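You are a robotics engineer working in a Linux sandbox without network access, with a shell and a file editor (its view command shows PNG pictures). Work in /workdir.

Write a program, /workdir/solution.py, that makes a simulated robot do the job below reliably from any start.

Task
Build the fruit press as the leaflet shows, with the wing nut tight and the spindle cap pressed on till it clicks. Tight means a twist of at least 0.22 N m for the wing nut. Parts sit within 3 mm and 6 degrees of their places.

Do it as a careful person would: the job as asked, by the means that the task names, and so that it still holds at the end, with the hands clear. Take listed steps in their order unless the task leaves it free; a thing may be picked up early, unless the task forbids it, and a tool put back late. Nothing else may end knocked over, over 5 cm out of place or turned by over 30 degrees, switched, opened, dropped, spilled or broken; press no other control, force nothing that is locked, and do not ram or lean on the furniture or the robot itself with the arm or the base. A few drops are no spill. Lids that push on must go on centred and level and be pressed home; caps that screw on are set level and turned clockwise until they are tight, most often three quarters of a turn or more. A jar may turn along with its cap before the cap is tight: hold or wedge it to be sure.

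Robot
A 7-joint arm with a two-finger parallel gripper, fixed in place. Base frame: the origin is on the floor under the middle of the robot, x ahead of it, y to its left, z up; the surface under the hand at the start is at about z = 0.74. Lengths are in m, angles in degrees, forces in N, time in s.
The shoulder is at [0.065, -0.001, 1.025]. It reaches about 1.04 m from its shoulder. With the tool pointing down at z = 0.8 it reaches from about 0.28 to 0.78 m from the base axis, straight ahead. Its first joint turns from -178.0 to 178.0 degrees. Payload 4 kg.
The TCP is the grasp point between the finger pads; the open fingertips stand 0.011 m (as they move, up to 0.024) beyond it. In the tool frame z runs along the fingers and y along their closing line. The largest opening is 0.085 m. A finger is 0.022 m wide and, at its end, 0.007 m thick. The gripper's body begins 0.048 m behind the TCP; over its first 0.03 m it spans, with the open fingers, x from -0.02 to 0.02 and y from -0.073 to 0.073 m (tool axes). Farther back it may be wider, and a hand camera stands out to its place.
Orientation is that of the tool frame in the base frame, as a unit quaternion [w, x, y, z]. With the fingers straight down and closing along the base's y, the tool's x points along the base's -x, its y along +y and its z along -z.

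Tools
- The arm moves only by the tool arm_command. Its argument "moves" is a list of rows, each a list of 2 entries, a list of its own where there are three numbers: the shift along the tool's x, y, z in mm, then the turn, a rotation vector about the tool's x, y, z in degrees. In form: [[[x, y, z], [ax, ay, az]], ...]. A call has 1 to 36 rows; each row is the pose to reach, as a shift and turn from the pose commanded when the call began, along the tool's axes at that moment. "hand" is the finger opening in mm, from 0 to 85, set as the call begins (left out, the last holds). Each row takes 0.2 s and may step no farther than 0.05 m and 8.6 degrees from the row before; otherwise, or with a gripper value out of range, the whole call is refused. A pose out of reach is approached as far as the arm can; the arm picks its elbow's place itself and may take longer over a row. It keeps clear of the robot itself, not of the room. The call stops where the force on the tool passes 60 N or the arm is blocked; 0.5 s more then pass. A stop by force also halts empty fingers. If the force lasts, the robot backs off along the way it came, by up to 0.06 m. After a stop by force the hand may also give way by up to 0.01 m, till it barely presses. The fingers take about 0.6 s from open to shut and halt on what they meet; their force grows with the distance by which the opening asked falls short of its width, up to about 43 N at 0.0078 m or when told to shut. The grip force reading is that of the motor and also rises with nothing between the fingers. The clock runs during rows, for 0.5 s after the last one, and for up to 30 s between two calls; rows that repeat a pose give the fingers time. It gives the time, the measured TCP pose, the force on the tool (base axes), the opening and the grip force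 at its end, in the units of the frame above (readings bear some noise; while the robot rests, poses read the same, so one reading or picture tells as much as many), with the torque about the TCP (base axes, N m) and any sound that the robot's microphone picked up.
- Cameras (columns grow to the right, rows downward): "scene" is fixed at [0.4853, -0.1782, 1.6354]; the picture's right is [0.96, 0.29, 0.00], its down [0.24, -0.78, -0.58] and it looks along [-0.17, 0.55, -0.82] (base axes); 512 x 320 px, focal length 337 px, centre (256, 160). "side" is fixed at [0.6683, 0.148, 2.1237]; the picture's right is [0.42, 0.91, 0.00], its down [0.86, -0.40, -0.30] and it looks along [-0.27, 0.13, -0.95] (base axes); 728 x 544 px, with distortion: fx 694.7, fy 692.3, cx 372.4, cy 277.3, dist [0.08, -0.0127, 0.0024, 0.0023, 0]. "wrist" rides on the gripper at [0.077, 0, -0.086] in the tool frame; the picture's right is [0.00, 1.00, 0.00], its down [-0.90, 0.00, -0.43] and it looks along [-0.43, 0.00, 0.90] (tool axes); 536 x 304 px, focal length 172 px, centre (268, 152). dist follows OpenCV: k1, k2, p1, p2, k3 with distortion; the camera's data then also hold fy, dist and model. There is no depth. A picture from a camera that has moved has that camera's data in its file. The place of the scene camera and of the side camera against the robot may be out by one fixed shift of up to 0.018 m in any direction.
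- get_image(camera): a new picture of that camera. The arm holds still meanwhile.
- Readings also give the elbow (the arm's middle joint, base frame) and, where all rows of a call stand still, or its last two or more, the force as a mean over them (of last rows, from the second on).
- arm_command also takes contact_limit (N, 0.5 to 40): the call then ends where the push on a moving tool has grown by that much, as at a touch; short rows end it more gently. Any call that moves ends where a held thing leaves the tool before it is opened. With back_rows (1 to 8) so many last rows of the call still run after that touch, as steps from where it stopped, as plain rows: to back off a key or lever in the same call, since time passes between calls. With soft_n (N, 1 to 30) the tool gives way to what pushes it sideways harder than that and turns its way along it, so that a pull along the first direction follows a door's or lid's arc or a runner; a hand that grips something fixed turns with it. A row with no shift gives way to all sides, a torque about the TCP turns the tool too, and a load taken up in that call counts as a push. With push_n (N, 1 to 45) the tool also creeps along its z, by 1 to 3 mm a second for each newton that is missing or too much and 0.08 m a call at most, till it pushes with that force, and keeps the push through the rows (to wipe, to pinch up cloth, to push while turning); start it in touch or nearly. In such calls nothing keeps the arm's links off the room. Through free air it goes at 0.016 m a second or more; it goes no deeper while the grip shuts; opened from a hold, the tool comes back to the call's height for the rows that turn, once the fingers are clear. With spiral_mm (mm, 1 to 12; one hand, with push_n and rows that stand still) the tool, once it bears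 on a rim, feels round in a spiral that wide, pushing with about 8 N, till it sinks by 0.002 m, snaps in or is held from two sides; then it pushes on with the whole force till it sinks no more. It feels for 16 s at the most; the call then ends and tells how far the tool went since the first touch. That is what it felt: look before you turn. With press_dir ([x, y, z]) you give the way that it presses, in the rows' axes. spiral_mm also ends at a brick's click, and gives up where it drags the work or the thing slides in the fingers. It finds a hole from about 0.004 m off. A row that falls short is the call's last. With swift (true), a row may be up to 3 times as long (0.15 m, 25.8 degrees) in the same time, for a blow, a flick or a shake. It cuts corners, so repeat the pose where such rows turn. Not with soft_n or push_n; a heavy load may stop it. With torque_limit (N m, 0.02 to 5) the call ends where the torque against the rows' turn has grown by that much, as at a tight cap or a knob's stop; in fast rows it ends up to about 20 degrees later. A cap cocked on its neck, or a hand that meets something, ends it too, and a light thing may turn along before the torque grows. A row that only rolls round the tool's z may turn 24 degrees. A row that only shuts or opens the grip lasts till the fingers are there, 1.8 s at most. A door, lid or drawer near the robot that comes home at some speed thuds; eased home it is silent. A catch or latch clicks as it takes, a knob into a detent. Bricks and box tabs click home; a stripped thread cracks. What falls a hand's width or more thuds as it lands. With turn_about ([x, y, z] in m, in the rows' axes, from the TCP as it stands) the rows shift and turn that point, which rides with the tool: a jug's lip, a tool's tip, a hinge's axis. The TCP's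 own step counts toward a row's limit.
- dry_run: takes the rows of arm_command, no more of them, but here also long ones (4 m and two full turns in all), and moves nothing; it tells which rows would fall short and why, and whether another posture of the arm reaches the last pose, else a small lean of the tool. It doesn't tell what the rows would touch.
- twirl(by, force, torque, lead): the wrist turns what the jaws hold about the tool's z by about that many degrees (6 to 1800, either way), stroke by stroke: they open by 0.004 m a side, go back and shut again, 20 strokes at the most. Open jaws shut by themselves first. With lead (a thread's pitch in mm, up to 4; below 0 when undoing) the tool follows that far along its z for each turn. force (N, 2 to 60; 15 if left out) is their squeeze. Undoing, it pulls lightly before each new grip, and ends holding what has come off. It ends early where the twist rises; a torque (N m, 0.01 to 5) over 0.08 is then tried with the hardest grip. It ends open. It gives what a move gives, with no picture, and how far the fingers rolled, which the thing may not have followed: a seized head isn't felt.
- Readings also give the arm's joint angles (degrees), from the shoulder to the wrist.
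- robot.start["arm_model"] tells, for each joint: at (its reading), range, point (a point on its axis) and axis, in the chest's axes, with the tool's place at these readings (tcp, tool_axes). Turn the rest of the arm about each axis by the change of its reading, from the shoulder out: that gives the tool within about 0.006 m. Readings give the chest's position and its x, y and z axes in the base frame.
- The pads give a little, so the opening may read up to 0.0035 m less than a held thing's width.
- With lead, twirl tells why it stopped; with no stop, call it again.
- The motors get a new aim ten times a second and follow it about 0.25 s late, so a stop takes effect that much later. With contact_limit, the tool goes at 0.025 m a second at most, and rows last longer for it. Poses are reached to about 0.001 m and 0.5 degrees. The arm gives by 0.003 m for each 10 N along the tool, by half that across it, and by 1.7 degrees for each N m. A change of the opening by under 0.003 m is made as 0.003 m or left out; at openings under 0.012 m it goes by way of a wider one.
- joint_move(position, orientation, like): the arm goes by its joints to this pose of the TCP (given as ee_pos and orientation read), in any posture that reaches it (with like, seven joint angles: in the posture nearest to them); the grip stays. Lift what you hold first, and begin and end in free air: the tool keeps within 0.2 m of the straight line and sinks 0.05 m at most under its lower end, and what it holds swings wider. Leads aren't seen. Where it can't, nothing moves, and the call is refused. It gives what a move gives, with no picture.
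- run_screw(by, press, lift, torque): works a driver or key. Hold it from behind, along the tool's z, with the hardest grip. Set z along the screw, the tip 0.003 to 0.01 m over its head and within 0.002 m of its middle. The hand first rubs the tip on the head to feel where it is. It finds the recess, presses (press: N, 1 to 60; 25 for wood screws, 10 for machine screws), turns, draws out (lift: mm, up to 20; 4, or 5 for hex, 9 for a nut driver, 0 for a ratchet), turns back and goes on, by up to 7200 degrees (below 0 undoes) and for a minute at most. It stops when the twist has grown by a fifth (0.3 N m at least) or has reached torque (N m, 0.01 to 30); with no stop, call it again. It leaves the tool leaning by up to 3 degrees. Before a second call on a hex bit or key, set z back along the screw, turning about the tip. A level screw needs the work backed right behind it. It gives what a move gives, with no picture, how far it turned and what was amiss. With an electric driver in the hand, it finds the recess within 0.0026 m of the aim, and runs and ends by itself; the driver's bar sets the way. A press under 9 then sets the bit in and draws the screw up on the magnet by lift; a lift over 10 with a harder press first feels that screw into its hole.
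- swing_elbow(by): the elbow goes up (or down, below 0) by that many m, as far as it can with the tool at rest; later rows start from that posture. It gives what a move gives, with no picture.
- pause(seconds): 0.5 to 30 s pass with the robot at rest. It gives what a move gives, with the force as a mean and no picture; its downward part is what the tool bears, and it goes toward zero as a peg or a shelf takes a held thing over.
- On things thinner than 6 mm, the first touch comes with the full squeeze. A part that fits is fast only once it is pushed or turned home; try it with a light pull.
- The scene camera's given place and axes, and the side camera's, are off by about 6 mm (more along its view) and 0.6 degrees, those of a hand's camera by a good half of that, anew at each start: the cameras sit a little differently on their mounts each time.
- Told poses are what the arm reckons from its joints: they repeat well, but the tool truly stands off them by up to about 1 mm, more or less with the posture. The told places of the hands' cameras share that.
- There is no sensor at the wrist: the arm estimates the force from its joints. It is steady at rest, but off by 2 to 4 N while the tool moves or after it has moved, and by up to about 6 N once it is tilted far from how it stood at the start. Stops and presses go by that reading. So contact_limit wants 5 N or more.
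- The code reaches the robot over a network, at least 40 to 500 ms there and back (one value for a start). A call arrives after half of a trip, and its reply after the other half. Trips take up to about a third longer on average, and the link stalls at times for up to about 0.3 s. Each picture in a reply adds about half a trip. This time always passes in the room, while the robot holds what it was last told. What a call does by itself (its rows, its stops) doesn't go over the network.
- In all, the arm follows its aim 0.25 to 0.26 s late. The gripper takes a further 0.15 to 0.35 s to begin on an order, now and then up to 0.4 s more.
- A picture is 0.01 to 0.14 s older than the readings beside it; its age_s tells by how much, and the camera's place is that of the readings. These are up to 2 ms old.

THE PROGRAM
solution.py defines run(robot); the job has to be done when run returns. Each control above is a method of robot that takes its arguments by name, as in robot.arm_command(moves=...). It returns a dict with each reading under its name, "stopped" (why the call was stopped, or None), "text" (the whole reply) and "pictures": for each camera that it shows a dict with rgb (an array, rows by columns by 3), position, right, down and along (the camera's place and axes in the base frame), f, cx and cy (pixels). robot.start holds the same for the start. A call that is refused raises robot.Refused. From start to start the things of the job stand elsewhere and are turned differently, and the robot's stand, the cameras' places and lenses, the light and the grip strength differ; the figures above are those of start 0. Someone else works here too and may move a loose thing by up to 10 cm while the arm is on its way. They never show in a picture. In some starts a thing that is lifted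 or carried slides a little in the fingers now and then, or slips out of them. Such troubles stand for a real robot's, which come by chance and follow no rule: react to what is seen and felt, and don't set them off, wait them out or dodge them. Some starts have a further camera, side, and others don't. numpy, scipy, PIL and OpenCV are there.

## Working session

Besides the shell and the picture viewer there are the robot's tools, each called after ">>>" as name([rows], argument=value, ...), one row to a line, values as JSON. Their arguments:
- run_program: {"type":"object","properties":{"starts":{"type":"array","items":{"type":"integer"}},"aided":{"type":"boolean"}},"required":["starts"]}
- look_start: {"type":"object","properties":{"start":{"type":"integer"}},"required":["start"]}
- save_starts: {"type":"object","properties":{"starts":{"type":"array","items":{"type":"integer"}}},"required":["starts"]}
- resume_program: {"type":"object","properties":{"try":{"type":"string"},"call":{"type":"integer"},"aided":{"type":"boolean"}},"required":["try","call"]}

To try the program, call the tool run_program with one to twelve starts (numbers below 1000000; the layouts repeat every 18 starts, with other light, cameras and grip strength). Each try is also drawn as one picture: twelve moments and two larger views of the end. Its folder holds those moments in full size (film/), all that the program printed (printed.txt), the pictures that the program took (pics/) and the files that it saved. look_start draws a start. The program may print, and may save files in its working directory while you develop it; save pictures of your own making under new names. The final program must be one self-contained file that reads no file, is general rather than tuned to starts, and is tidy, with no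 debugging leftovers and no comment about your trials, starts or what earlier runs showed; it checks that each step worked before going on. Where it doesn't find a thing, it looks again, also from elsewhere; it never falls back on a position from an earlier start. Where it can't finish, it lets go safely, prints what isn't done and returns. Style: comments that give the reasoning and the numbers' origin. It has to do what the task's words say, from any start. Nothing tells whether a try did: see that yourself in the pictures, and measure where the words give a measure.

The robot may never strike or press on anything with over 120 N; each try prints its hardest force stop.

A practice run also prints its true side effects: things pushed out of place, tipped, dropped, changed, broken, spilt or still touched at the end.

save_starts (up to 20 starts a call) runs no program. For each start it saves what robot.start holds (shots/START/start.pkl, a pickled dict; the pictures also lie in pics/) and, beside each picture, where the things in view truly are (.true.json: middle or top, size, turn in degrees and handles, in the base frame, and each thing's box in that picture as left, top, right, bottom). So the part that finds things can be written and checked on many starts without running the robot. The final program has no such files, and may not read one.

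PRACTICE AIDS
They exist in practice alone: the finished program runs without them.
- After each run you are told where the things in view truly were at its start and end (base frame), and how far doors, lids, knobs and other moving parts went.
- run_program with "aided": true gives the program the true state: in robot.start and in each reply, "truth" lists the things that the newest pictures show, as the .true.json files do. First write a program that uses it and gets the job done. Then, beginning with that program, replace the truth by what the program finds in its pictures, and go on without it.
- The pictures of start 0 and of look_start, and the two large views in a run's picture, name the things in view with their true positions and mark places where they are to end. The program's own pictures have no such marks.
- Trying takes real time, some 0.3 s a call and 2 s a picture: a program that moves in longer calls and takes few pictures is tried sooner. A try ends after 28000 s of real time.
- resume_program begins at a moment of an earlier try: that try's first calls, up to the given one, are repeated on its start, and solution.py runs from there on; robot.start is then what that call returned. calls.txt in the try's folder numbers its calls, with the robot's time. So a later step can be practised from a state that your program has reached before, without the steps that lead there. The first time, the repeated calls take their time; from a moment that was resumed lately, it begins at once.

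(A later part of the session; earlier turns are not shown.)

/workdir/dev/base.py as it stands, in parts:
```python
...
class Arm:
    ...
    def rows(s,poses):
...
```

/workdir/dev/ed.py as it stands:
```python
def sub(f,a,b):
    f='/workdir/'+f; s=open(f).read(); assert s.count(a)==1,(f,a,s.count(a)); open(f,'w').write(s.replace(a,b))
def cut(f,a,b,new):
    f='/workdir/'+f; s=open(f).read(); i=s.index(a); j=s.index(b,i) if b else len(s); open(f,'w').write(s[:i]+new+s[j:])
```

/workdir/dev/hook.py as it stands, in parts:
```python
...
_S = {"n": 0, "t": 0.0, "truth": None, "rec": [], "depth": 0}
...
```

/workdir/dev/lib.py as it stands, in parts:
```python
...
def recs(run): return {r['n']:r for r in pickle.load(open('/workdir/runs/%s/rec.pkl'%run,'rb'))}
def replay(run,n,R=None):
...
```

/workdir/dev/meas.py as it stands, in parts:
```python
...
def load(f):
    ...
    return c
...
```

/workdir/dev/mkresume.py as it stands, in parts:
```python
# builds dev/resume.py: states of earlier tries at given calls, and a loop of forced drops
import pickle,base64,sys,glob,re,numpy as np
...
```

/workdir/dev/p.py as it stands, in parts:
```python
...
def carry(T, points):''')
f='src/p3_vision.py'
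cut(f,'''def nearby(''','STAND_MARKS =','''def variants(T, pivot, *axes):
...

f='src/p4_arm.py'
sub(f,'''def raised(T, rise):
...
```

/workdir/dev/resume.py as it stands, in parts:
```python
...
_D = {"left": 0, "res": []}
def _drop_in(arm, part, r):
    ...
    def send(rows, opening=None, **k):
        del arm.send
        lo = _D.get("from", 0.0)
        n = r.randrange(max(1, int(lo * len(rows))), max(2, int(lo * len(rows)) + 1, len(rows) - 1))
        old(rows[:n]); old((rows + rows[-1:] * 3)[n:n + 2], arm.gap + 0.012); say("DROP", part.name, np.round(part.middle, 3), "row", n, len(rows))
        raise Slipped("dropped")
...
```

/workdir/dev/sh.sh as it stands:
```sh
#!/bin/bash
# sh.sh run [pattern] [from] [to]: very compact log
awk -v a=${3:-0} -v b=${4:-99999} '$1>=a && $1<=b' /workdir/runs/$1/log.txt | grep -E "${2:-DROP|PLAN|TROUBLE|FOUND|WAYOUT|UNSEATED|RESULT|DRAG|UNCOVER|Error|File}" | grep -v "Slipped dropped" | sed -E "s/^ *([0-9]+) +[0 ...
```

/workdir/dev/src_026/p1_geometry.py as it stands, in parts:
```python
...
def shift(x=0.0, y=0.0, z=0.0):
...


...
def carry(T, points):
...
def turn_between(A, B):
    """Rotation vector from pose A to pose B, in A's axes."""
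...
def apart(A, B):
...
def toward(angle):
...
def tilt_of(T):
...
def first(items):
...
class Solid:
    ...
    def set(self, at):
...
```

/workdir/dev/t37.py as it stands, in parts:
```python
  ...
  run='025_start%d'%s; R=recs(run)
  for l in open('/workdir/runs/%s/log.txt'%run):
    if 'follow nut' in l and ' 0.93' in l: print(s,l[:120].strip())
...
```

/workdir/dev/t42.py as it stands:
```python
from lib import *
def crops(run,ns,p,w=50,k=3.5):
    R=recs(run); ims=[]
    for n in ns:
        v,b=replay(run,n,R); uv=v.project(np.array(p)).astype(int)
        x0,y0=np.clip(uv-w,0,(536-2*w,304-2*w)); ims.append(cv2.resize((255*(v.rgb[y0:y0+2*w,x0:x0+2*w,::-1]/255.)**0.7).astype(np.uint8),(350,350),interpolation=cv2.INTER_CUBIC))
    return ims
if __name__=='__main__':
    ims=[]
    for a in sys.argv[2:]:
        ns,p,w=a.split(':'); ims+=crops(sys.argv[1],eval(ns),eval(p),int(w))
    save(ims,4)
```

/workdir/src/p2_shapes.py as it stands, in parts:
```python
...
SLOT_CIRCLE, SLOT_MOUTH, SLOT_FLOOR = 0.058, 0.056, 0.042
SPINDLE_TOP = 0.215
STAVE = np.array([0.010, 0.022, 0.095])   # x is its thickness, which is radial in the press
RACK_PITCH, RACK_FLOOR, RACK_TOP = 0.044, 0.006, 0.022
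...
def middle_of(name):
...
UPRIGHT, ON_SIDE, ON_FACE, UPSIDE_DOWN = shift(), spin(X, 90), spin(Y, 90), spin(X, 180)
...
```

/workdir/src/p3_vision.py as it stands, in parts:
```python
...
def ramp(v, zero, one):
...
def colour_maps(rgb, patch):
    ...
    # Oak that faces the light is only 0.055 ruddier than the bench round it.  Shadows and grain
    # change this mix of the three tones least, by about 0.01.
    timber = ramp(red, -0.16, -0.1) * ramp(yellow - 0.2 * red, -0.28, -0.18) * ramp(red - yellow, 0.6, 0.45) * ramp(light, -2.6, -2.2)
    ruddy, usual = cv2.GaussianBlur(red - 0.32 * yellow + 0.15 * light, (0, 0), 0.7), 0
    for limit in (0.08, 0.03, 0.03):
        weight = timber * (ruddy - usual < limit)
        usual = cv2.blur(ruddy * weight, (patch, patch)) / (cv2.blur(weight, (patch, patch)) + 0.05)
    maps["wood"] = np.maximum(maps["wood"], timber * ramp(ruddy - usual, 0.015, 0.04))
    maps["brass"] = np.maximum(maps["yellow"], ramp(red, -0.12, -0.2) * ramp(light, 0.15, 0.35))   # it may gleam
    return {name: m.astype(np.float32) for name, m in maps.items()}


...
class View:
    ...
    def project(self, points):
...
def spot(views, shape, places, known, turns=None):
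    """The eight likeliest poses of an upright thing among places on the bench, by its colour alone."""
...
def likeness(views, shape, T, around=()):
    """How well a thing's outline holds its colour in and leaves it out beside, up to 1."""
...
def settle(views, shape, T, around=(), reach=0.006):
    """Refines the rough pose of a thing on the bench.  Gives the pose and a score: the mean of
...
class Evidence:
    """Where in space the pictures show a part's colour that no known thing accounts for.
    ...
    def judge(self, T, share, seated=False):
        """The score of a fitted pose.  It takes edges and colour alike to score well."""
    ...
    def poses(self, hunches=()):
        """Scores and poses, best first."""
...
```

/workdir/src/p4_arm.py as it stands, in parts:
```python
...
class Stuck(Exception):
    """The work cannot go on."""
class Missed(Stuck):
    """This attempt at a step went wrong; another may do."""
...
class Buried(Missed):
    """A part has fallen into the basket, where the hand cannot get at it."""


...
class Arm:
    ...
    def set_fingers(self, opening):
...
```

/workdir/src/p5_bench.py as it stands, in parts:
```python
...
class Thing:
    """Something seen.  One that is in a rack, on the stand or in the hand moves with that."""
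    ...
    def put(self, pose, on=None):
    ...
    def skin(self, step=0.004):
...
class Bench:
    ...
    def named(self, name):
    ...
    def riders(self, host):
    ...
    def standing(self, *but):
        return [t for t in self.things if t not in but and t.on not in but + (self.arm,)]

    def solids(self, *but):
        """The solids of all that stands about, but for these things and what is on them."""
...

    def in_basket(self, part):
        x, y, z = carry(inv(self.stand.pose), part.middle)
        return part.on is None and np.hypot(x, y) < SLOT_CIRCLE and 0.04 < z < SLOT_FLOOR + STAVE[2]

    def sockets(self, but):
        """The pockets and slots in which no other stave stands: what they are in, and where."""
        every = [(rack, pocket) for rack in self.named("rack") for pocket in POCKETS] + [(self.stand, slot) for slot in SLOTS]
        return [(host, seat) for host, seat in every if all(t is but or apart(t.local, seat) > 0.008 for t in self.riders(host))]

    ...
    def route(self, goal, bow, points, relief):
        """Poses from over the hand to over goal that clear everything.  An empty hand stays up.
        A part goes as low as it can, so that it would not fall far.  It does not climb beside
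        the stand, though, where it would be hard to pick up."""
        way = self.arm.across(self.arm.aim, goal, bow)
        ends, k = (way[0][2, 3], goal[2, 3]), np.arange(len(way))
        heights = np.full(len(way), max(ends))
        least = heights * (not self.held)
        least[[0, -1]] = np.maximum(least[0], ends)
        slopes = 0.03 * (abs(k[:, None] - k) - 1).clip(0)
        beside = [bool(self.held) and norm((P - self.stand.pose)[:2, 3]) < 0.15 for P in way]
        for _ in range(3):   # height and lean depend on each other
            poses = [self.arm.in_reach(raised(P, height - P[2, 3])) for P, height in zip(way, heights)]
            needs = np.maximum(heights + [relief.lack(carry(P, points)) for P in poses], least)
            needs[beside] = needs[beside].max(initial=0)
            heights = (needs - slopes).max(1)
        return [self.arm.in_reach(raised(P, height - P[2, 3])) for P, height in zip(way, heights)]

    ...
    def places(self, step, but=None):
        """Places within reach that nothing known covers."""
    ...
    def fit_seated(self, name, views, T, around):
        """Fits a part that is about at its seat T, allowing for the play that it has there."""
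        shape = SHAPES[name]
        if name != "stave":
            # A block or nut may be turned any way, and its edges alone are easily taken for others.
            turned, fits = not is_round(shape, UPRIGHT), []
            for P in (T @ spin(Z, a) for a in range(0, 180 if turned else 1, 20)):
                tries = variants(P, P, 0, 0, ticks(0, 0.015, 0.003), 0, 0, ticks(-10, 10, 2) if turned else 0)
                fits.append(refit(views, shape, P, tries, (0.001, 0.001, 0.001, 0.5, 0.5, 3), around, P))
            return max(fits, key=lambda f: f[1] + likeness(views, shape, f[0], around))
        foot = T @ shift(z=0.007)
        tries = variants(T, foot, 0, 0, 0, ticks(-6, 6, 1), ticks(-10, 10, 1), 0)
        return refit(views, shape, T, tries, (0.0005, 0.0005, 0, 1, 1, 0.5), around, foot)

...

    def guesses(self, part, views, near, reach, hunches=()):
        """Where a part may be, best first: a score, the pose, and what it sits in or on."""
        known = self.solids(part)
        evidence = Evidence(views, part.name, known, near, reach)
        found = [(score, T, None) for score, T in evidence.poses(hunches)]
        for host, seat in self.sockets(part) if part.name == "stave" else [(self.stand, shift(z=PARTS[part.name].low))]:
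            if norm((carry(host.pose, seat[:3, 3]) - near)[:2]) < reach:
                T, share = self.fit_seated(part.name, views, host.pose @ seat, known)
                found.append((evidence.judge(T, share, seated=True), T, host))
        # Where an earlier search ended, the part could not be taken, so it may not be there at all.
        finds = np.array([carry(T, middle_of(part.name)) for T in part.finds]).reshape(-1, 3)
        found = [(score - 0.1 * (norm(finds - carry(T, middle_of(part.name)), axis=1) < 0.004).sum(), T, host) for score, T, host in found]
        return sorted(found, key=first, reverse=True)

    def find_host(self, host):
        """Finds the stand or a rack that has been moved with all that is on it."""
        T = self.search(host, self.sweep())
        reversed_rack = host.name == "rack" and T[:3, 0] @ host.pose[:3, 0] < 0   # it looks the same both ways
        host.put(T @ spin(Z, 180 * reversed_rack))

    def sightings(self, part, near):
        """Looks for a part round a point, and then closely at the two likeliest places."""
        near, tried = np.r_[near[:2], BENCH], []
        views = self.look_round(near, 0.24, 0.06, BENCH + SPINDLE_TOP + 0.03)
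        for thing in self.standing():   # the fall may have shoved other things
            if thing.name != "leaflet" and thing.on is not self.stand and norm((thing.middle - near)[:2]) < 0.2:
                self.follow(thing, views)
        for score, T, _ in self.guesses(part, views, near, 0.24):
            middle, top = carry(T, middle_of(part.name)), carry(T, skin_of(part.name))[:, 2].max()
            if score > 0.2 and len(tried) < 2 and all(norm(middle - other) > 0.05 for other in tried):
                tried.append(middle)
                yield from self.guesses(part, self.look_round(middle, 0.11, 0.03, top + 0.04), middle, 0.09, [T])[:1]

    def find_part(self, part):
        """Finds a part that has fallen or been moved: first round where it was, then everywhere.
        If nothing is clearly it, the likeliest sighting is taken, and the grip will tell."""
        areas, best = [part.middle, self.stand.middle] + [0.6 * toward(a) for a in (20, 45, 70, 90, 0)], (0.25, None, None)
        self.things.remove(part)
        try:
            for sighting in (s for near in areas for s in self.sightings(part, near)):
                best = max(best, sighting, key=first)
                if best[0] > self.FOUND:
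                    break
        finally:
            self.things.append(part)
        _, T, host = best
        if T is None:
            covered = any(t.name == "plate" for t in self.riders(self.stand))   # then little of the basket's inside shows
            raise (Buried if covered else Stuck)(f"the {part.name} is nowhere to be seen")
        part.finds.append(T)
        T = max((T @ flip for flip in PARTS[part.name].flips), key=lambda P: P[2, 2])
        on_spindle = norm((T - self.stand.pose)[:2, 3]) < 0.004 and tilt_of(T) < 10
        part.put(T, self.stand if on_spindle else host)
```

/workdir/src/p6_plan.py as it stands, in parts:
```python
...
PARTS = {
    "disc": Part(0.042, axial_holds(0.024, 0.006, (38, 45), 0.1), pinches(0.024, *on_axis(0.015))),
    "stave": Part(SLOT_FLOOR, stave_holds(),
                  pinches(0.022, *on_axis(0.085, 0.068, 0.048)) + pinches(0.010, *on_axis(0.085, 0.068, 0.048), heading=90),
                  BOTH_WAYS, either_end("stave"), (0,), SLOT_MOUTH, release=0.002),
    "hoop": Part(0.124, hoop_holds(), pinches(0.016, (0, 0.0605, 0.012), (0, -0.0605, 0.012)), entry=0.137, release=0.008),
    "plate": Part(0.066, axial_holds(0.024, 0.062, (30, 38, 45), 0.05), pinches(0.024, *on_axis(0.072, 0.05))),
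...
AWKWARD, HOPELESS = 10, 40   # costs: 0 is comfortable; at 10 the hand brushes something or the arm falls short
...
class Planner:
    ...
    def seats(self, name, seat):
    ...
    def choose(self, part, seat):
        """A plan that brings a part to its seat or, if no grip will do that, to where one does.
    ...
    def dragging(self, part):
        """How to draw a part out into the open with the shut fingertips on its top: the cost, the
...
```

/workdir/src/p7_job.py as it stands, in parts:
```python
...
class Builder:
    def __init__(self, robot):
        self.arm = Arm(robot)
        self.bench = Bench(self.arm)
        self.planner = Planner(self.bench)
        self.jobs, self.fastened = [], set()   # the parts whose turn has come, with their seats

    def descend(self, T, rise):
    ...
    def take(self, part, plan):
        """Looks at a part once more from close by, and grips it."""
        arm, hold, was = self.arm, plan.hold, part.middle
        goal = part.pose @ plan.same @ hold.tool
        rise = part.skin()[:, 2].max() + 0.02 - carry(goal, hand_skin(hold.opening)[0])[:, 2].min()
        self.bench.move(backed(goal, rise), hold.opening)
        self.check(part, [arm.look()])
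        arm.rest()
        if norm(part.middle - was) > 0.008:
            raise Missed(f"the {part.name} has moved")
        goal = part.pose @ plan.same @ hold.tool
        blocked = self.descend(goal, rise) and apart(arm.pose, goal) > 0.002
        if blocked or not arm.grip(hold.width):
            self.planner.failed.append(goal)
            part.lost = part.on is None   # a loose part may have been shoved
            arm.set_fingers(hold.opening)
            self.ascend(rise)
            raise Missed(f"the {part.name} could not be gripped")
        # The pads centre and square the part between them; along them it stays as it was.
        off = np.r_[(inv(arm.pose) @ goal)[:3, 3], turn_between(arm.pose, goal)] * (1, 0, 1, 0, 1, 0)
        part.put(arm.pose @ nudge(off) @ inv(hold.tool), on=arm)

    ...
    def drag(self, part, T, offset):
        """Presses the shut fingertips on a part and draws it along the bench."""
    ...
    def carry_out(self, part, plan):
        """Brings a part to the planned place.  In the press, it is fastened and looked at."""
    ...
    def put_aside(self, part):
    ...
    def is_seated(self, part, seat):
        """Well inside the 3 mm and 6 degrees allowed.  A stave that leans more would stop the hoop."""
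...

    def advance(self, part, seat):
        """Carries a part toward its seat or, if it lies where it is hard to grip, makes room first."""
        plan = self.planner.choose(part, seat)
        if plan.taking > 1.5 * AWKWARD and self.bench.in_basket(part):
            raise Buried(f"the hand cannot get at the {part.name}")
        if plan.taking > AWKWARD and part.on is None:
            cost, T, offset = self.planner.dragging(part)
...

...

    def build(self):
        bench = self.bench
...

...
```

View /workdir/v/a.png

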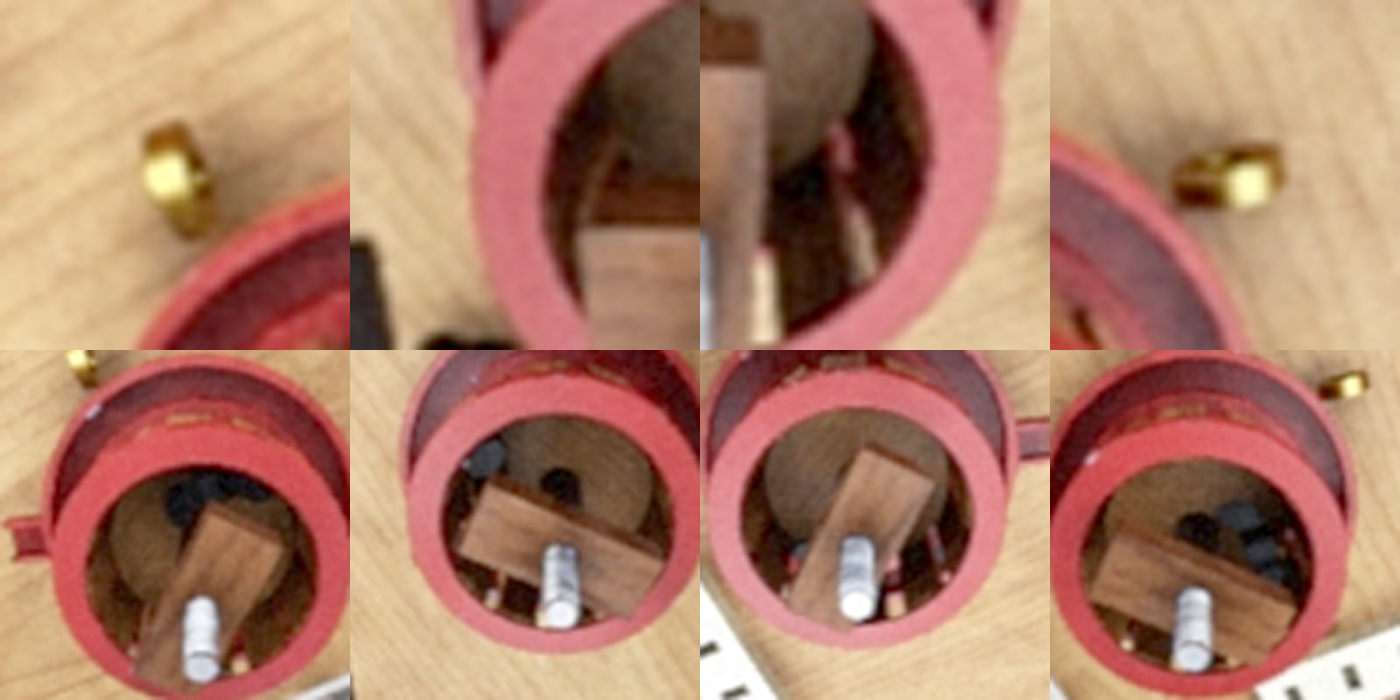

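```bash
cd /workdir/dev; cat > t45.py <<'E'
from lib import *
from t42 import crops
def tones(rgb):
    log = np.log(cv2.GaussianBlur(rgb.astype(np.float32), (0, 0), 0.6) + 8)
    t = np.stack([log[..., 0] - log[..., 1], log[..., 1] - log[..., 2], log[..., 1]], -1)
    orange = (abs(t - (0.29, 0.6, 5.0)) < (0.17, 0.3, 0.8)).all(-1)
    return t-np.median(t[orange], 0)
run='027_start102'; R=recs(run)
for n in (57,63):
    v,b=replay(run,n,R); t=tones(v.rgb); u,w=v.project(np.array([0.262,0.471,0.756])).astype(int)
    for c in range(3):
        print('red yellow light'.split()[c])
        for y in range(w-6,w+7,2): print(' '.join('%4d'%(100*t[y,x,c]) for x in range(u-8,u+9,2)))
E
python3 t45.py | paste - - - - - - - - | awk '{print}' | tr '\t' '\n' | pr -3 -t -w 150 | head -20; python3 - <<'E'
import pickle
D=pickle.load(open('/workdir/dev/D.pkl','rb'))
print([(i,d[0][2:],d[4]['tilt'],d[4]['centre'][2]) for i,d in enumerate(D) if d[1]=='collar' and d[4]])
E
```

```text
red						  light						    yellow
   0	3   22	 36   41   18	 9    9	   9	    -3	-10  -67  -94 -105  -62	 -36  -40  -41	      -3   -3	-5   -5	  -2   -4   -5	 -5   -6
   0	2   18	 15   15   28	14   11	  12	     0	-10  -62  -48  -58 -101	 -59  -53  -54	      -5    0	 7   20	  39   48   52	 38    0
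   0	1   -5	-13  -11   18	20   11	  13	    -3	 -9    6   25	15  -99	 -87  -64  -66	       1   32	82   53	  81   24   22	 47    9
   2	0  -12	-19  -16    0	17   19	  15	    -7	 -6   24   35	28  -38	 -83  -90  -79	      17   45	38   46	  23	0    0	 31   14
   1	2   -5	-11   -7    8	42   21	  14	    -3	 -8    1   17	 0  -61 -139  -94  -79	       7   43	35   90	  27   -1   -2	 11   -3
   2	5    4	  8   13   21	36   26	  16	    -6	-14  -26  -48  -69  -88 -113  -97  -84	     -13    3	 3   26	  19	0    0	  0   -9
   4	6    9	 14   23   26	36   31	  31	   -14	-20  -35  -62  -99 -102 -116 -105 -101	     -36  -23  -17  -11	  -7   -6   -6	 -9  -10
yellow						  red						    light
  -1   -1   38	 89   91   17	 0    3	   4	     7	  7    6    8	 8    8	   4	3    1	     -51  -50  -46  -49	 -47  -34  -20	-17  -10
  -2	0   62	 60   55   54	 6    5	   5	    10	 10   12   11	19   31	  29   24    6	     -59  -65  -64  -68	 -94 -111  -94	-79  -25
  -1	7   16	 13    9   72	26    7	   4	    15	 31   32   13	13   -3	  -2   15    9	     -74 -106 -113  -72	 -85  -35  -22	-56  -31
   0	6    8	  7    6   33	41   23	   8	    25	 36   26   16	-4  -17	 -16	2   12	     -95 -110  -95  -72	 -13   36   35	-21  -40
  -1	3   14	 17   28   61	94   21	   7	    36	 88   86   39	-1  -16	 -17   -3    2	    -111 -214 -219 -138	 -24   35   36	 -5  -16
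   0	0   11	 44   87   81	62   23	  11	    44	 45   43   35	 4   -6	  -6   -1    0	    -103 -142 -146 -125	 -47	2   -2	-13   -9
   1	1    3	 18   69   75	83   32	  16	    49	 29   12    9	 4    2	   1	0    0	     -68  -66  -55  -53	 -33  -24  -20	-12   -3
[(3, '1_start1', 0, 0.745), (12, '1_start3', 0, 0.745), (23, '1_start4', 0, 0.745), (34, '1_start6', 180, 0.745), (45, '1_start9', 0, 0.745), (52, '1_start10', 0, 0.745), (59, '1_start12', 179, 0.837), (88, '5_start22', 0, 0.916), (111, '5_start29', 90, 0.837), (113, '4_start3', 0, 0.745), (114, '2_start8', 0, 0.745)]
```

```bash
cd /workdir/dev; cat > t46.py <<'E'
# collar: survey score and best other; take-check score
from lib import *
import lib
out=[]
for run in sys.argv[1:]:
    R=recs(run); ns=sorted(R); i=next(i for i,n in enumerate(ns) if len(R[n]["things"])>20)
    vs=[replay(run,n,R) for n in ns[i-9:i+1]]; b=vs[-1][1]; vs=[v for v,_ in vs[:9]]
    t=b.named('collar')[0]; shape,around=t.shape,b.solids(t)
    F=[settle(vs,shape,T,around) for T in spot(vs,shape,b.places(0.004,t),around)]
    me=max([s for T,s in F if apart(T,t.pose)<0.005],default=0); ot=max([s for T,s in F if apart(T,t.pose)>0.02],default=0)
    L=[l for l in open('/workdir/runs/%s/log.txt'%run) if 'follow collar' in l]; c=[]
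    for l in L[:1]+L[-1:]:
        v,b=replay(run,int(l.split()[0]),R); t=b.named('collar')[0]
        c.append(likeness([v],t.shape,(b.fit_seated('collar',[v],t.pose,b.solids(t)) if t.on else settle([v],t.shape,t.pose,b.solids(t)))[0],b.solids(t)))
    out.append('%.0f/%.0f,%s'%(100*me,100*ot,','.join('%.0f'%(100*x) for x in c)))
print(*out)
E
cat > t47.py <<'E'
from lib import *
def test(run,name,ns,near,reach,true):
    R=recs(run); vs=[replay(run,n,R) for n in ns]; b=vs[-1][1]; vs=[v for v,_ in vs]
    J=b.guesses(Thing(name,UPRIGHT),vs,np.array(near),reach); e=lambda T:norm(carry(T,middle_of(name))-true)
    g=max([(s,T) for s,T,h in J if e(T)<0.008],key=first,default=(0,np.eye(4))); bad=max([(s,T) for s,T,h in J if e(T)>0.03 and h is None],key=first,default=(0,np.eye(4)))
    print('%.2f tilt %.0f / %.2f'%(g[0],tilt_of(g[1]),bad[0]),bad[1][:3,3].round(3))
if __name__=='__main__':
  for ns,near in (((57,59,61,63),(.321,.567,.74)),((121,123,125,127),(.424,.424,.74)),((145,147,149,151),(.205,.564,.74))):
    test('027_start102','collar',ns,near,0.24,(0.262,0.471,0.756))
E
export OMP_NUM_THREADS=1; R=$(ls ../runs | grep -E "^02[46]" | grep -v "024_start6\|024_start0\|024_start15"); python3 t46.py $R & python3 t47.py; wait
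python3 - <<'E'
from ed import *
sub('src/p3_vision.py','''    maps["brass"] = np.maximum(maps["yellow"], ramp(red, -0.12, -0.2) * ramp(light, 0.15, 0.35))   # it may gleam
''','''    gleam = ramp(red, -0.08, -0.16) * ramp(light, 0.05, 0.25) * ramp(yellow - red, -0.15, 0)
    mirrored_bench = ramp(yellow - red, 0.08, 0.25) * ramp(yellow, 0.25, 0.4)
    maps["brass"] = np.max([maps["yellow"], gleam, mirrored_bench], 0)
''')
E
python3 t46.py $R & python3 t47.py; wait
```

```text
0.04 tilt 90 / 0.23 [0.088 0.583 0.762]
0.04 tilt 90 / 0.26 [0.443 0.287 0.776]
0.04 tilt 90 / 0.21 [0.132 0.598 0.761]
69/26,62,51 69/0,67,34 77/35,57,40 86/30,80,64 76/23,86,66 83/26,82,55 77/31,66,49 73/0,69,35 80/26,75,62 76/40,56,33 62/22,75,52 78/30,14,33 80/11,81,66 82/39,64,53 67/35,73,50 70/32,51,52 74/30,83,61
0.63 tilt 90 / 0.00 [0. 0. 0.]
0.64 tilt 90 / -0.07 [0.255 0.291 0.749]
0.63 tilt 90 / 0.00 [0. 0. 0.]
77/25,88,55 77/0,86,48 82/16,79,52 88/0,83,65 71/10,90,63 86/18,87,51 81/25,77,61 79/0,85,40 73/18,83,61 75/15,84,53 77/11,85,55 73/0,76,51 76/16,84,67 86/0,85,52 68/12,85,63 78/12,80,55 78/0,87,62
```

```bash
cd /workdir/dev; python3 - <<'E'
from ed import *
p4,p5,p6,p7='src/p4_arm.py','src/p5_bench.py','src/p6_plan.py','src/p7_job.py'
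sub(p4,'''"""A part has fallen into the basket, where the hand cannot get at it."""''','''"""Parts of the press keep the hand from a part that has fallen into it, or sits askew in it."""''')
sub(p5,'''        return [t for t in self.things if t not in but and t.on not in but + (self.arm,)]
''','''        return [t for t in self.things if t not in but and t.on not in but + (self.arm,) and not (t.lost and t.name in PARTS)]

    def lost_hosts(self):
        return [t for t in self.things if t.lost and t.name not in PARTS]

    def has_plate(self):
        return any(t.name == "plate" for t in self.riders(self.stand))
''')
sub(p5,'''        least = heights * (not self.held)
''','''        least = heights * (not self.held or bool(self.lost_hosts()))
''')
cut(p5,'''    def in_basket(self, part):''','''    def sockets(''','')
sub(p5,'range(0, 180 if turned else 1, 20)):','(range(-80, 100, 20) if turned else [0])):')
cut(p5,'''    def guesses(self, part''','''    def find_host(''','''    def guesses(self, part, views, near, reach, hunches=()):
        """Where a part may be, best first: a score, the pose, and what it sits in or on."""
        known, found = self.solids(part), []
        evidence = Evidence(views, part.name, known, near, reach)
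        for score, T in evidence.poses(hunches):
            on_spindle = norm((T - self.stand.pose)[:2, 3]) < 0.004 and abs(T[2, 2]) > 0.98
            # Where an earlier search ended, the part could not be taken, so it may not be there at all.
            doubt = 0.1 * sum(norm(carry(T, middle_of(part.name)) - middle) < 0.004 for middle in part.finds)
            found.append((score - doubt, T, self.stand if on_spindle else None))
        for host, seat in self.sockets(part) if part.name == "stave" else [(self.stand, shift(z=PARTS[part.name].low))]:
            if norm((carry(host.pose, seat[:3, 3]) - near)[:2]) < reach:
                T, share = self.fit_seated(part.name, views, host.pose @ seat, known)
                found.append((evidence.judge(T, share, seated=True), T, host))
        # No grip will try out a part that seems to be in its seat, so that has to be clear.
        return sorted((guess for guess in found if guess[2] is None or guess[0] > self.FOUND), key=first, reverse=True)

''')
sub(p5,'''            if thing.name != "leaflet" and thing.on is not self.stand and norm((thing.middle - near)[:2]) < 0.2:
''','''            movable = thing.name == "block" or thing.name != "leaflet" and thing.on is not self.stand
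            if movable and norm((thing.middle - near)[:2]) < 0.2:
''')
cut(p5,'''        areas, best = [part.middle''',None,'''        areas, best = [part.middle, self.stand.middle] + [0.6 * toward(a) for a in (20, 45, 70, 90, 0)], (0.3, None, None)
        for sighting in (s for near in areas for s in self.sightings(part, near)):
            best = max(best, sighting, key=first)
            if best[0] > self.FOUND:
                break
        _, T, host = best
        if T is None:   # with the plate in, little of the basket's inside shows
            raise (Buried if self.has_plate() else Stuck)(f"the {part.name} is nowhere to be seen")
        part.put(max((T @ flip for flip in PARTS[part.name].flips), key=lambda P: P[2, 2]), host)
        part.finds.append(part.middle)
''')
sub(p7,'''        self.jobs, self.fastened = [], set()   # the parts whose turn has come, with their seats
''','''        self.jobs = []       # the parts whose turn has come, with their seats
        self.unwanted = []   # parts that have to come out of the press, last first
        self.fastened = set()
''')
sub(p7,'''        arm, hold, was = self.arm, plan.hold, part.middle
''','''        arm, hold, was = self.arm, plan.hold, part.pose
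''')
sub(p7,'''        if norm(part.middle - was) > 0.008:
''','''        if apart(part.pose, was) > 0.008 or norm(turn_between(part.pose, was)) > 20:
''')
cut(p7,'''    def advance(self, part, seat):''','''    def build(self):''','''    def is_out(self, part):
        return not part.lost and part is not self.bench.held and norm((part.middle - self.bench.stand.middle)[:2]) > 0.11

    def undone(self):
        return [job for job in self.jobs if not self.is_seated(*job)]

    def cover(self, part):
        """What to take off the press next to get at a part: its topmost part, or the nearest stave."""
        fitted = [other for other, _ in self.jobs if other.on is self.bench.stand and not other.lost]
        if fitted and fitted[-1].name == "stave":
            return min(fitted[1:], key=lambda stave: norm(stave.middle - part.middle))
        return fitted[-1] if fitted else None

    def advance(self, part, seat):
        """Carries a part toward its seat.  If it lies where it is hard to grip, room is made first."""
        stand, plan = self.bench.stand, self.planner.choose(part, seat)
        local = carry(inv(stand.pose), part.skin())
        if part.on is stand:
            buried = part.name != "stave" and self.cover(part) is not part
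        else:
            inside = norm(local.mean(0)[:2]) < SLOT_CIRCLE and SLOT_FLOOR < local[:, 2].mean() < BASKET_TOP
            buried = inside and (plan.taking > 1.5 * AWKWARD or self.bench.has_plate() and local[:, 2].max() < BASKET_TOP)
        if buried:
            raise Buried(f"the hand cannot get at the {part.name}")
        if plan.taking > AWKWARD and part.on is None:
            cost, T, offset = self.planner.dragging(part)
            if cost < min(plan.taking, 2 * AWKWARD):
                return self.drag(part, T, offset)
        if not plan.hold:
            part.lost = True   # it may have been seen wrongly
            raise Missed(f"the hand cannot get at the {part.name}")
        self.carry_out(part, plan)

    def uncover(self, part):
        cover = self.cover(part)
        if cover is None or cover.name in ("disc", "hoop", "nut", "cap"):
            raise Stuck(f"the {part.name} is out of the hand's reach")
        self.unwanted += [part, cover]
        if cover.name == "plate":   # it brings up what lies on it
            part.put(part.pose, on=cover)
            part.lost = True

    def catch_up(self):
        """Does whatever is next, as things stand, till all parts whose turn has come are seen in their seats."""
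        arm, bench = self.arm, self.bench
        while self.undone():
            self.unwanted = [part for part in self.unwanted if not self.is_out(part)]
            part, seat = (self.unwanted[-1], None) if self.unwanted else self.undone()[0]
            part.attempts += 1
            if part.attempts > 30 or len(part.finds) > 9:
                raise Stuck(f"the {part.name} does not get into its place")
            try:
                if bench.lost_hosts():
                    bench.find_host(bench.lost_hosts()[0])
                elif bench.held:
                    part = bench.held
                    self.put_aside(part)
                elif part.lost:
                    bench.find_part(part)
                else:
                    self.advance(part, seat)
            except Buried:
                self.uncover(part)
            except Missed as why:
                if isinstance(why, Slipped):
                    part.put(part.pose)
                    part.lost = True
                if not bench.held:
                    arm.set_fingers(arm.gap + 0.006)

''')
sub('src/p2_shapes.py','''SPINDLE_TOP = 0.215
''','''BASKET_TOP, SPINDLE_TOP = 0.137, 0.215
''')
sub(p6,'entry=0.137','entry=BASKET_TOP')
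sub('dev/resume.py','''        lo = _D.get("from", 0.0)
        n = r.randrange(max(1, int(lo * len(rows))), max(2, int(lo * len(rows)) + 1, len(rows) - 1))
''','''        d = [norm((P - _S["bench"].stand.pose)[:2, 3]) for P in rows]
        n = r.choice([k + 1 for k in range(len(rows) - 1) if _NEAR[0] < d[k] < _NEAR[1]] or [max(1, len(rows) // 2)])
''')
sub('dev/resume.py','''old((rows + rows[-1:] * 3)[n:n + 2], arm.gap + 0.012)''','''old([rows[n - 1]] * 2, arm.gap + 0.012)''')
E
cat > cfg.py <<'E'

_DROPS, _SEED, _CAP, _NEAR = {"collar": 2, "nut": 3, "cap": 2}, 1, 450, (0.07, 0.16)
E
cd ..; ./mk.sh dev/hook.py dev/states.py dev/cfg.py dev/resume.py
```

```text
2171 solution.py
```

>>> resume_program(try="026_start102", call=218, aided=true)

```text
start 102: the program ran to its end; ended at 1410 s after 343 calls; force stops 0; side effects: fp nut was dropped, not set down; fp collar was dropped, not set down; picture: runs/028_start102/film.png
truly, at the start (base frame, m): press stand middle [0.326, 0.555, 0.847], turned 27.0 degrees; drain disc middle [0.146, 0.433, 0.752], turned -54.0 degrees; pressing plate middle [0.593, 0.205, 0.782], turned 137.0 degrees; basket hoop middle [0.056, 0.746, 0.748], turned -64.0 degrees; pressing block middle [0.58, 0.45, 0.75], turned -6.0 degrees; thrust collar middle [-0.002, 0.48, 0.745], turned -25.0 degrees; oak stave middle [0.201, 0.682, 0.793], turned -45.0 degrees; oak stave middle [0.49, 0.336, 0.793], turned -58.0 degrees; oak stave middle [0.108, 0.589, 0.793], turned -45.0 degrees; oak stave middle [0.378, 0.267, 0.793], turned -58.0 degrees; oak stave middle [0.528, 0.359, 0.793], turned -58.0 degrees; oak stave middle [0.139, 0.62, 0.793], turned -45.0 degrees; oak stave middle [0.415, 0.29, 0.793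], turned -58.0 degrees; oak stave middle [0.046, 0.527, 0.793], turned -45.0 degrees; oak stave middle [0.17, 0.651, 0.793], turned -45.0 degrees; oak stave middle [0.453, 0.313, 0.793], turned -58.0 degrees
truly, at the end (base frame, m): press stand middle [0.326, 0.555, 0.847], turned 27.0 degrees; pressing plate middle [0.32, 0.567, 0.848], turned 163.0 degrees; basket hoop middle [0.321, 0.568, 0.873], turned -83.0 degrees; pressing block middle [0.32, 0.567, 0.901], turned 26.0 degrees; thrust collar middle [0.32, 0.566, 0.916], turned -85.0 degrees; oak stave middle [0.352, 0.615, 0.829], turned -34.0 degrees; oak stave middle [0.379, 0.563, 0.829], turned -93.0 degrees; oak stave middle [0.272, 0.599, 0.829], turned -123.0 degrees; oak stave middle [0.317, 0.51, 0.83], turned -3.0 degrees; oak stave middle [0.373, 0.593, 0.829], turned -63.0 degrees; oak stave middle [0.294, 0.618, 0.829], turned 27.0 degrees; oak stave middle [0.347, 0.515, 0.829], turned -154.0 degrees; oak stave middle [0.269, 0.541, 0.829], turned -63.0 degrees; oak stave middle [0.324, 0.625, 0.829], turned -3.0 degrees; oak stave middle [0.369, 0.535, 0.829], turned -124.0 degrees; oak stave middle [0.262, 0.57, 0.829], turned -93.0 degrees
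collar+ collar+ nut+ nut+ nut+ cap+ cap+
t 1409
```

```bash
cd /workdir/dev; ./sh.sh 028_start102
```

```text
0 PLAN collar cost 1.5/1.1 pitch 0 w 32 slant 0 [-.001 .479 .745] -> stand [.321 .566 .911] tilt 0 .8s
7 DROP collar [.24 .546 .978] row 11 17
24 collar FOUND [.0041 .4649 .745 ] 0 (- ([.003 .465 .745] -107.0 0 [.74 .75]))
24 PLAN collar cost 1.6/1.1 pitch 0 w 32 slant 0 [.004 .465 .745] -> stand [.321 .567 .911] tilt 0 .7s
29 RESULT ok collar 24
31 DROP collar [.207 .532 .979] row 10 17
48 collar FOUND [.2079 .5319 .745 ] 0 (- ([.207 .532 .745] -102.0 0 [.74 .75]))
48 PLAN collar cost 2.8/2.5 pitch 20 w 32 slant 20 [.208 .532 .745] -> stand [.321 .567 .911] tilt 0 1.2s
53 RESULT ok collar 24
60 PLAN nut cost 1.1/1.0 pitch 0 w 24 slant 0 [.266 .382 .753] -> stand [.321 .567 .931] tilt 0 .1s
67 DROP nut [.3 .493 .986] row 9 14
84 nut FOUND [.1712 .3348 .7504] 137 (- -)
84 PLAN nut cost 18.4/2.9 pitch 140 w 58 slant 3 [.171 .335 .75 ] -> bench [.185 .443 .752] tilt 90 2.0s
89 TROUBLE Slipped a part has slipped
107 nut FOUND [.162 .3267 .7515] 138 (- -)
107 PLAN nut cost 19.0/3.3 pitch 140 w 58 slant 3 [.162 .327 .751] -> bench [.218 .405 .752] tilt 90 2.8s
119 PLAN nut cost 4.0/2.2 pitch -50 w 58 slant 40 [.23 .398 .752] -> bench [.172 .448 .74 ] tilt 0 4.2s
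130 PLAN nut cost 1.2/1.0 pitch 0 w 24 slant 0 [.172 .448 .753] -> stand [.321 .567 .931] tilt 0 .1s
135 RESULT ok nut 70
137 DROP nut [.231 .497 .986] row 8 14
154 nut FOUND [.1198 .4053 .7534] 0 (- -)
154 PLAN nut cost 1.1/1.0 pitch 0 w 24 slant 0 [.12 .405 .753] -> stand [.321 .567 .931] tilt 0 .1s
159 RESULT ok nut 24
161 DROP nut [.23 .493 .986] row 8 14
178 nut FOUND [.2073 .4854 .7534] 0 (- -)
178 PLAN nut cost 1.5/.2 pitch 10 w 58 slant 10 [.207 .485 .753] -> bench [.172 .448 .74 ] tilt 0 7.2s
189 PLAN nut cost 1.1/1.0 pitch 0 w 24 slant 0 [.172 .448 .753] -> stand [.321 .567 .931] tilt 0 .1s
194 RESULT ok nut 35
267 PLAN cap cost 1.6/1.5 pitch 10 w 21 slant 10 [.249 .289 .75 ] -> stand [.322 .568 .946] tilt 0 .7s
274 DROP cap [.283 .417 .983] row 8 15
291 cap FOUND [.1517 .5148 .7505] 90 (- -)
291 PLAN cap cost 8.0/2.2 pitch 60 w 21 slant 30 [.152 .515 .75 ] -> bench [.172 .448 .74 ] tilt 20 9.2s
301 PLAN cap cost 1.1/1.0 pitch 0 w 21 slant 0 [.172 .448 .75 ] -> stand [.321 .567 .946] tilt 0 1.3s
307 RESULT ok cap 35
309 DROP cap [.232 .495 .983] row 8 14
326 cap FOUND [.2333 .4948 .75 ] 0 (- -)
326 PLAN cap cost 3.8/3.4 pitch 10 w 21 slant 10 [.233 .495 .75 ] -> stand [.321 .567 .946] tilt 0 1.1s
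332 RESULT ok cap 25
```

```bash
cd /workdir; ls; wc -l src/*; cat mk.sh; cat dev/cfg.py; cat dev/resume.py
```

```text
dev
mk.sh
pics
runs
shots
solution.py
src
start0
v
   263 src/p1_geometry.py
   114 src/p2_shapes.py
   491 src/p3_vision.py
   165 src/p4_arm.py
   350 src/p5_bench.py
   281 src/p6_plan.py
   327 src/p7_job.py
  1991 total
#!/bin/bash
# mk.sh [extra files...]: builds solution.py from the sources
cd /workdir; cat src/p[0-9]*.py "$@" > solution.py; python3 -c "import ast;ast.parse(open('solution.py').read())" && wc -l solution.py

_DROPS, _SEED, _CAP, _NEAR = {"collar": 2, "nut": 3, "cap": 2}, 1, 450, (0.07, 0.16)


# ---- practice: resume from an earlier state and let parts fall again and again
import random as _random
_D = {"left": 0, "res": []}
def _drop_in(arm, part, r):
    old = arm.send
    def send(rows, opening=None, **k):
        del arm.send
        d = [norm((P - _S["bench"].stand.pose)[:2, 3]) for P in rows]
        n = r.choice([k + 1 for k in range(len(rows) - 1) if _NEAR[0] < d[k] < _NEAR[1]] or [max(1, len(rows) // 2)])
        old(rows[:n]); old([rows[n - 1]] * 2, arm.gap + 0.012); say("DROP", part.name, np.round(part.middle, 3), "row", n, len(rows))
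        raise Slipped("dropped")
    arm.send = send
class _Over(Exception): pass
_lower0 = Builder.lower
def _lower_drop(self, part, place):
    if place.host is self.bench.stand and part is _D["part"]:
        if _D["n0"]: say("RESULT ok", part.name, _S["n"] - _D["n0"]); _D["res"].append(part.name + "+"); _D["n0"] = 0
        if _D["left"] > 0:
            _D["left"] -= 1; _D["n0"] = _S["n"]; part.attempts, part.finds = 0, []
            _drop_in(self.arm, part, _D["r"])
    return _lower0(self, part, place)
Builder.lower = _lower_drop
_look3 = Arm.look
def _look4(self):
    if _S["n"] > _CAP: raise _Over
    return _look3(self)
Arm.look = _look4
def _resumed(robot):
    s = min(_STATES, key=lambda s: norm(s["tool"][:3, 3] - robot.start["ee_pos"]))
    robot.start = dict(robot.start); robot.start.setdefault("arm_model", s["model"]); robot.start.setdefault("chest position", s["chest"])
    B = Builder(robot); b = _S["bench"] = B.bench; B.arm.mount = s["mount"]; _D["r"] = _random.Random(_SEED + int(s["tool"][0, 3] * 1e6))
    b.things = [Thing(t[0], t[1]) for t in s["things"]]
    for t, x in zip(b.things, s["things"]):
        if x[2] is not None: t.put(x[1], b.things[x[2]])
    b.stand = b.named("stand")[0]; b.ground = np.vstack([carry(t[1], skin_of(t[0], 0.02)) for t in s["first"]])
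    try:
        for name, kind in PARTS.items():
            if name == "stave":
                on = [next((t for t in b.named(name) if t.on is b.stand and apart(t.local, slot) < 0.005), None) for slot in SLOTS]
                free = [t for t in b.named(name) if t not in on]
                jobs = [(t or free.pop(int(np.argmin([apart(f.pose, b.stand.pose) for f in free]))), slot) for t, slot in zip(on, SLOTS)]
            else: jobs = [(b.named(name)[0], shift(z=kind.low))]
            for part, seat in jobs:
                B.jobs.append((part, seat))
                if part.on is b.stand: part.local = seat @ spin(Z, bearing(part.local[:3, 0]) * (name != "stave"))
                if B.is_seated(part, seat): continue
                if name not in _DROPS: return
                _D.update(part=part, left=_DROPS[name], n0=0)
                try: B.catch_up()
                except Stuck as e:
                    say("RESULT FAILED", name, _S["n"] - _D["n0"], e); _D["res"].append(name + "-"); B.leave(); b.knocks = 0; B.jobs.pop()
                    if part.lost: b.things.remove(part)
                    if name not in ("stave", "collar"): return
    except _Over: say("RESULT CAPPED")
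    finally: print(*_D["res"])
def _run(robot): _resumed(robot)
```

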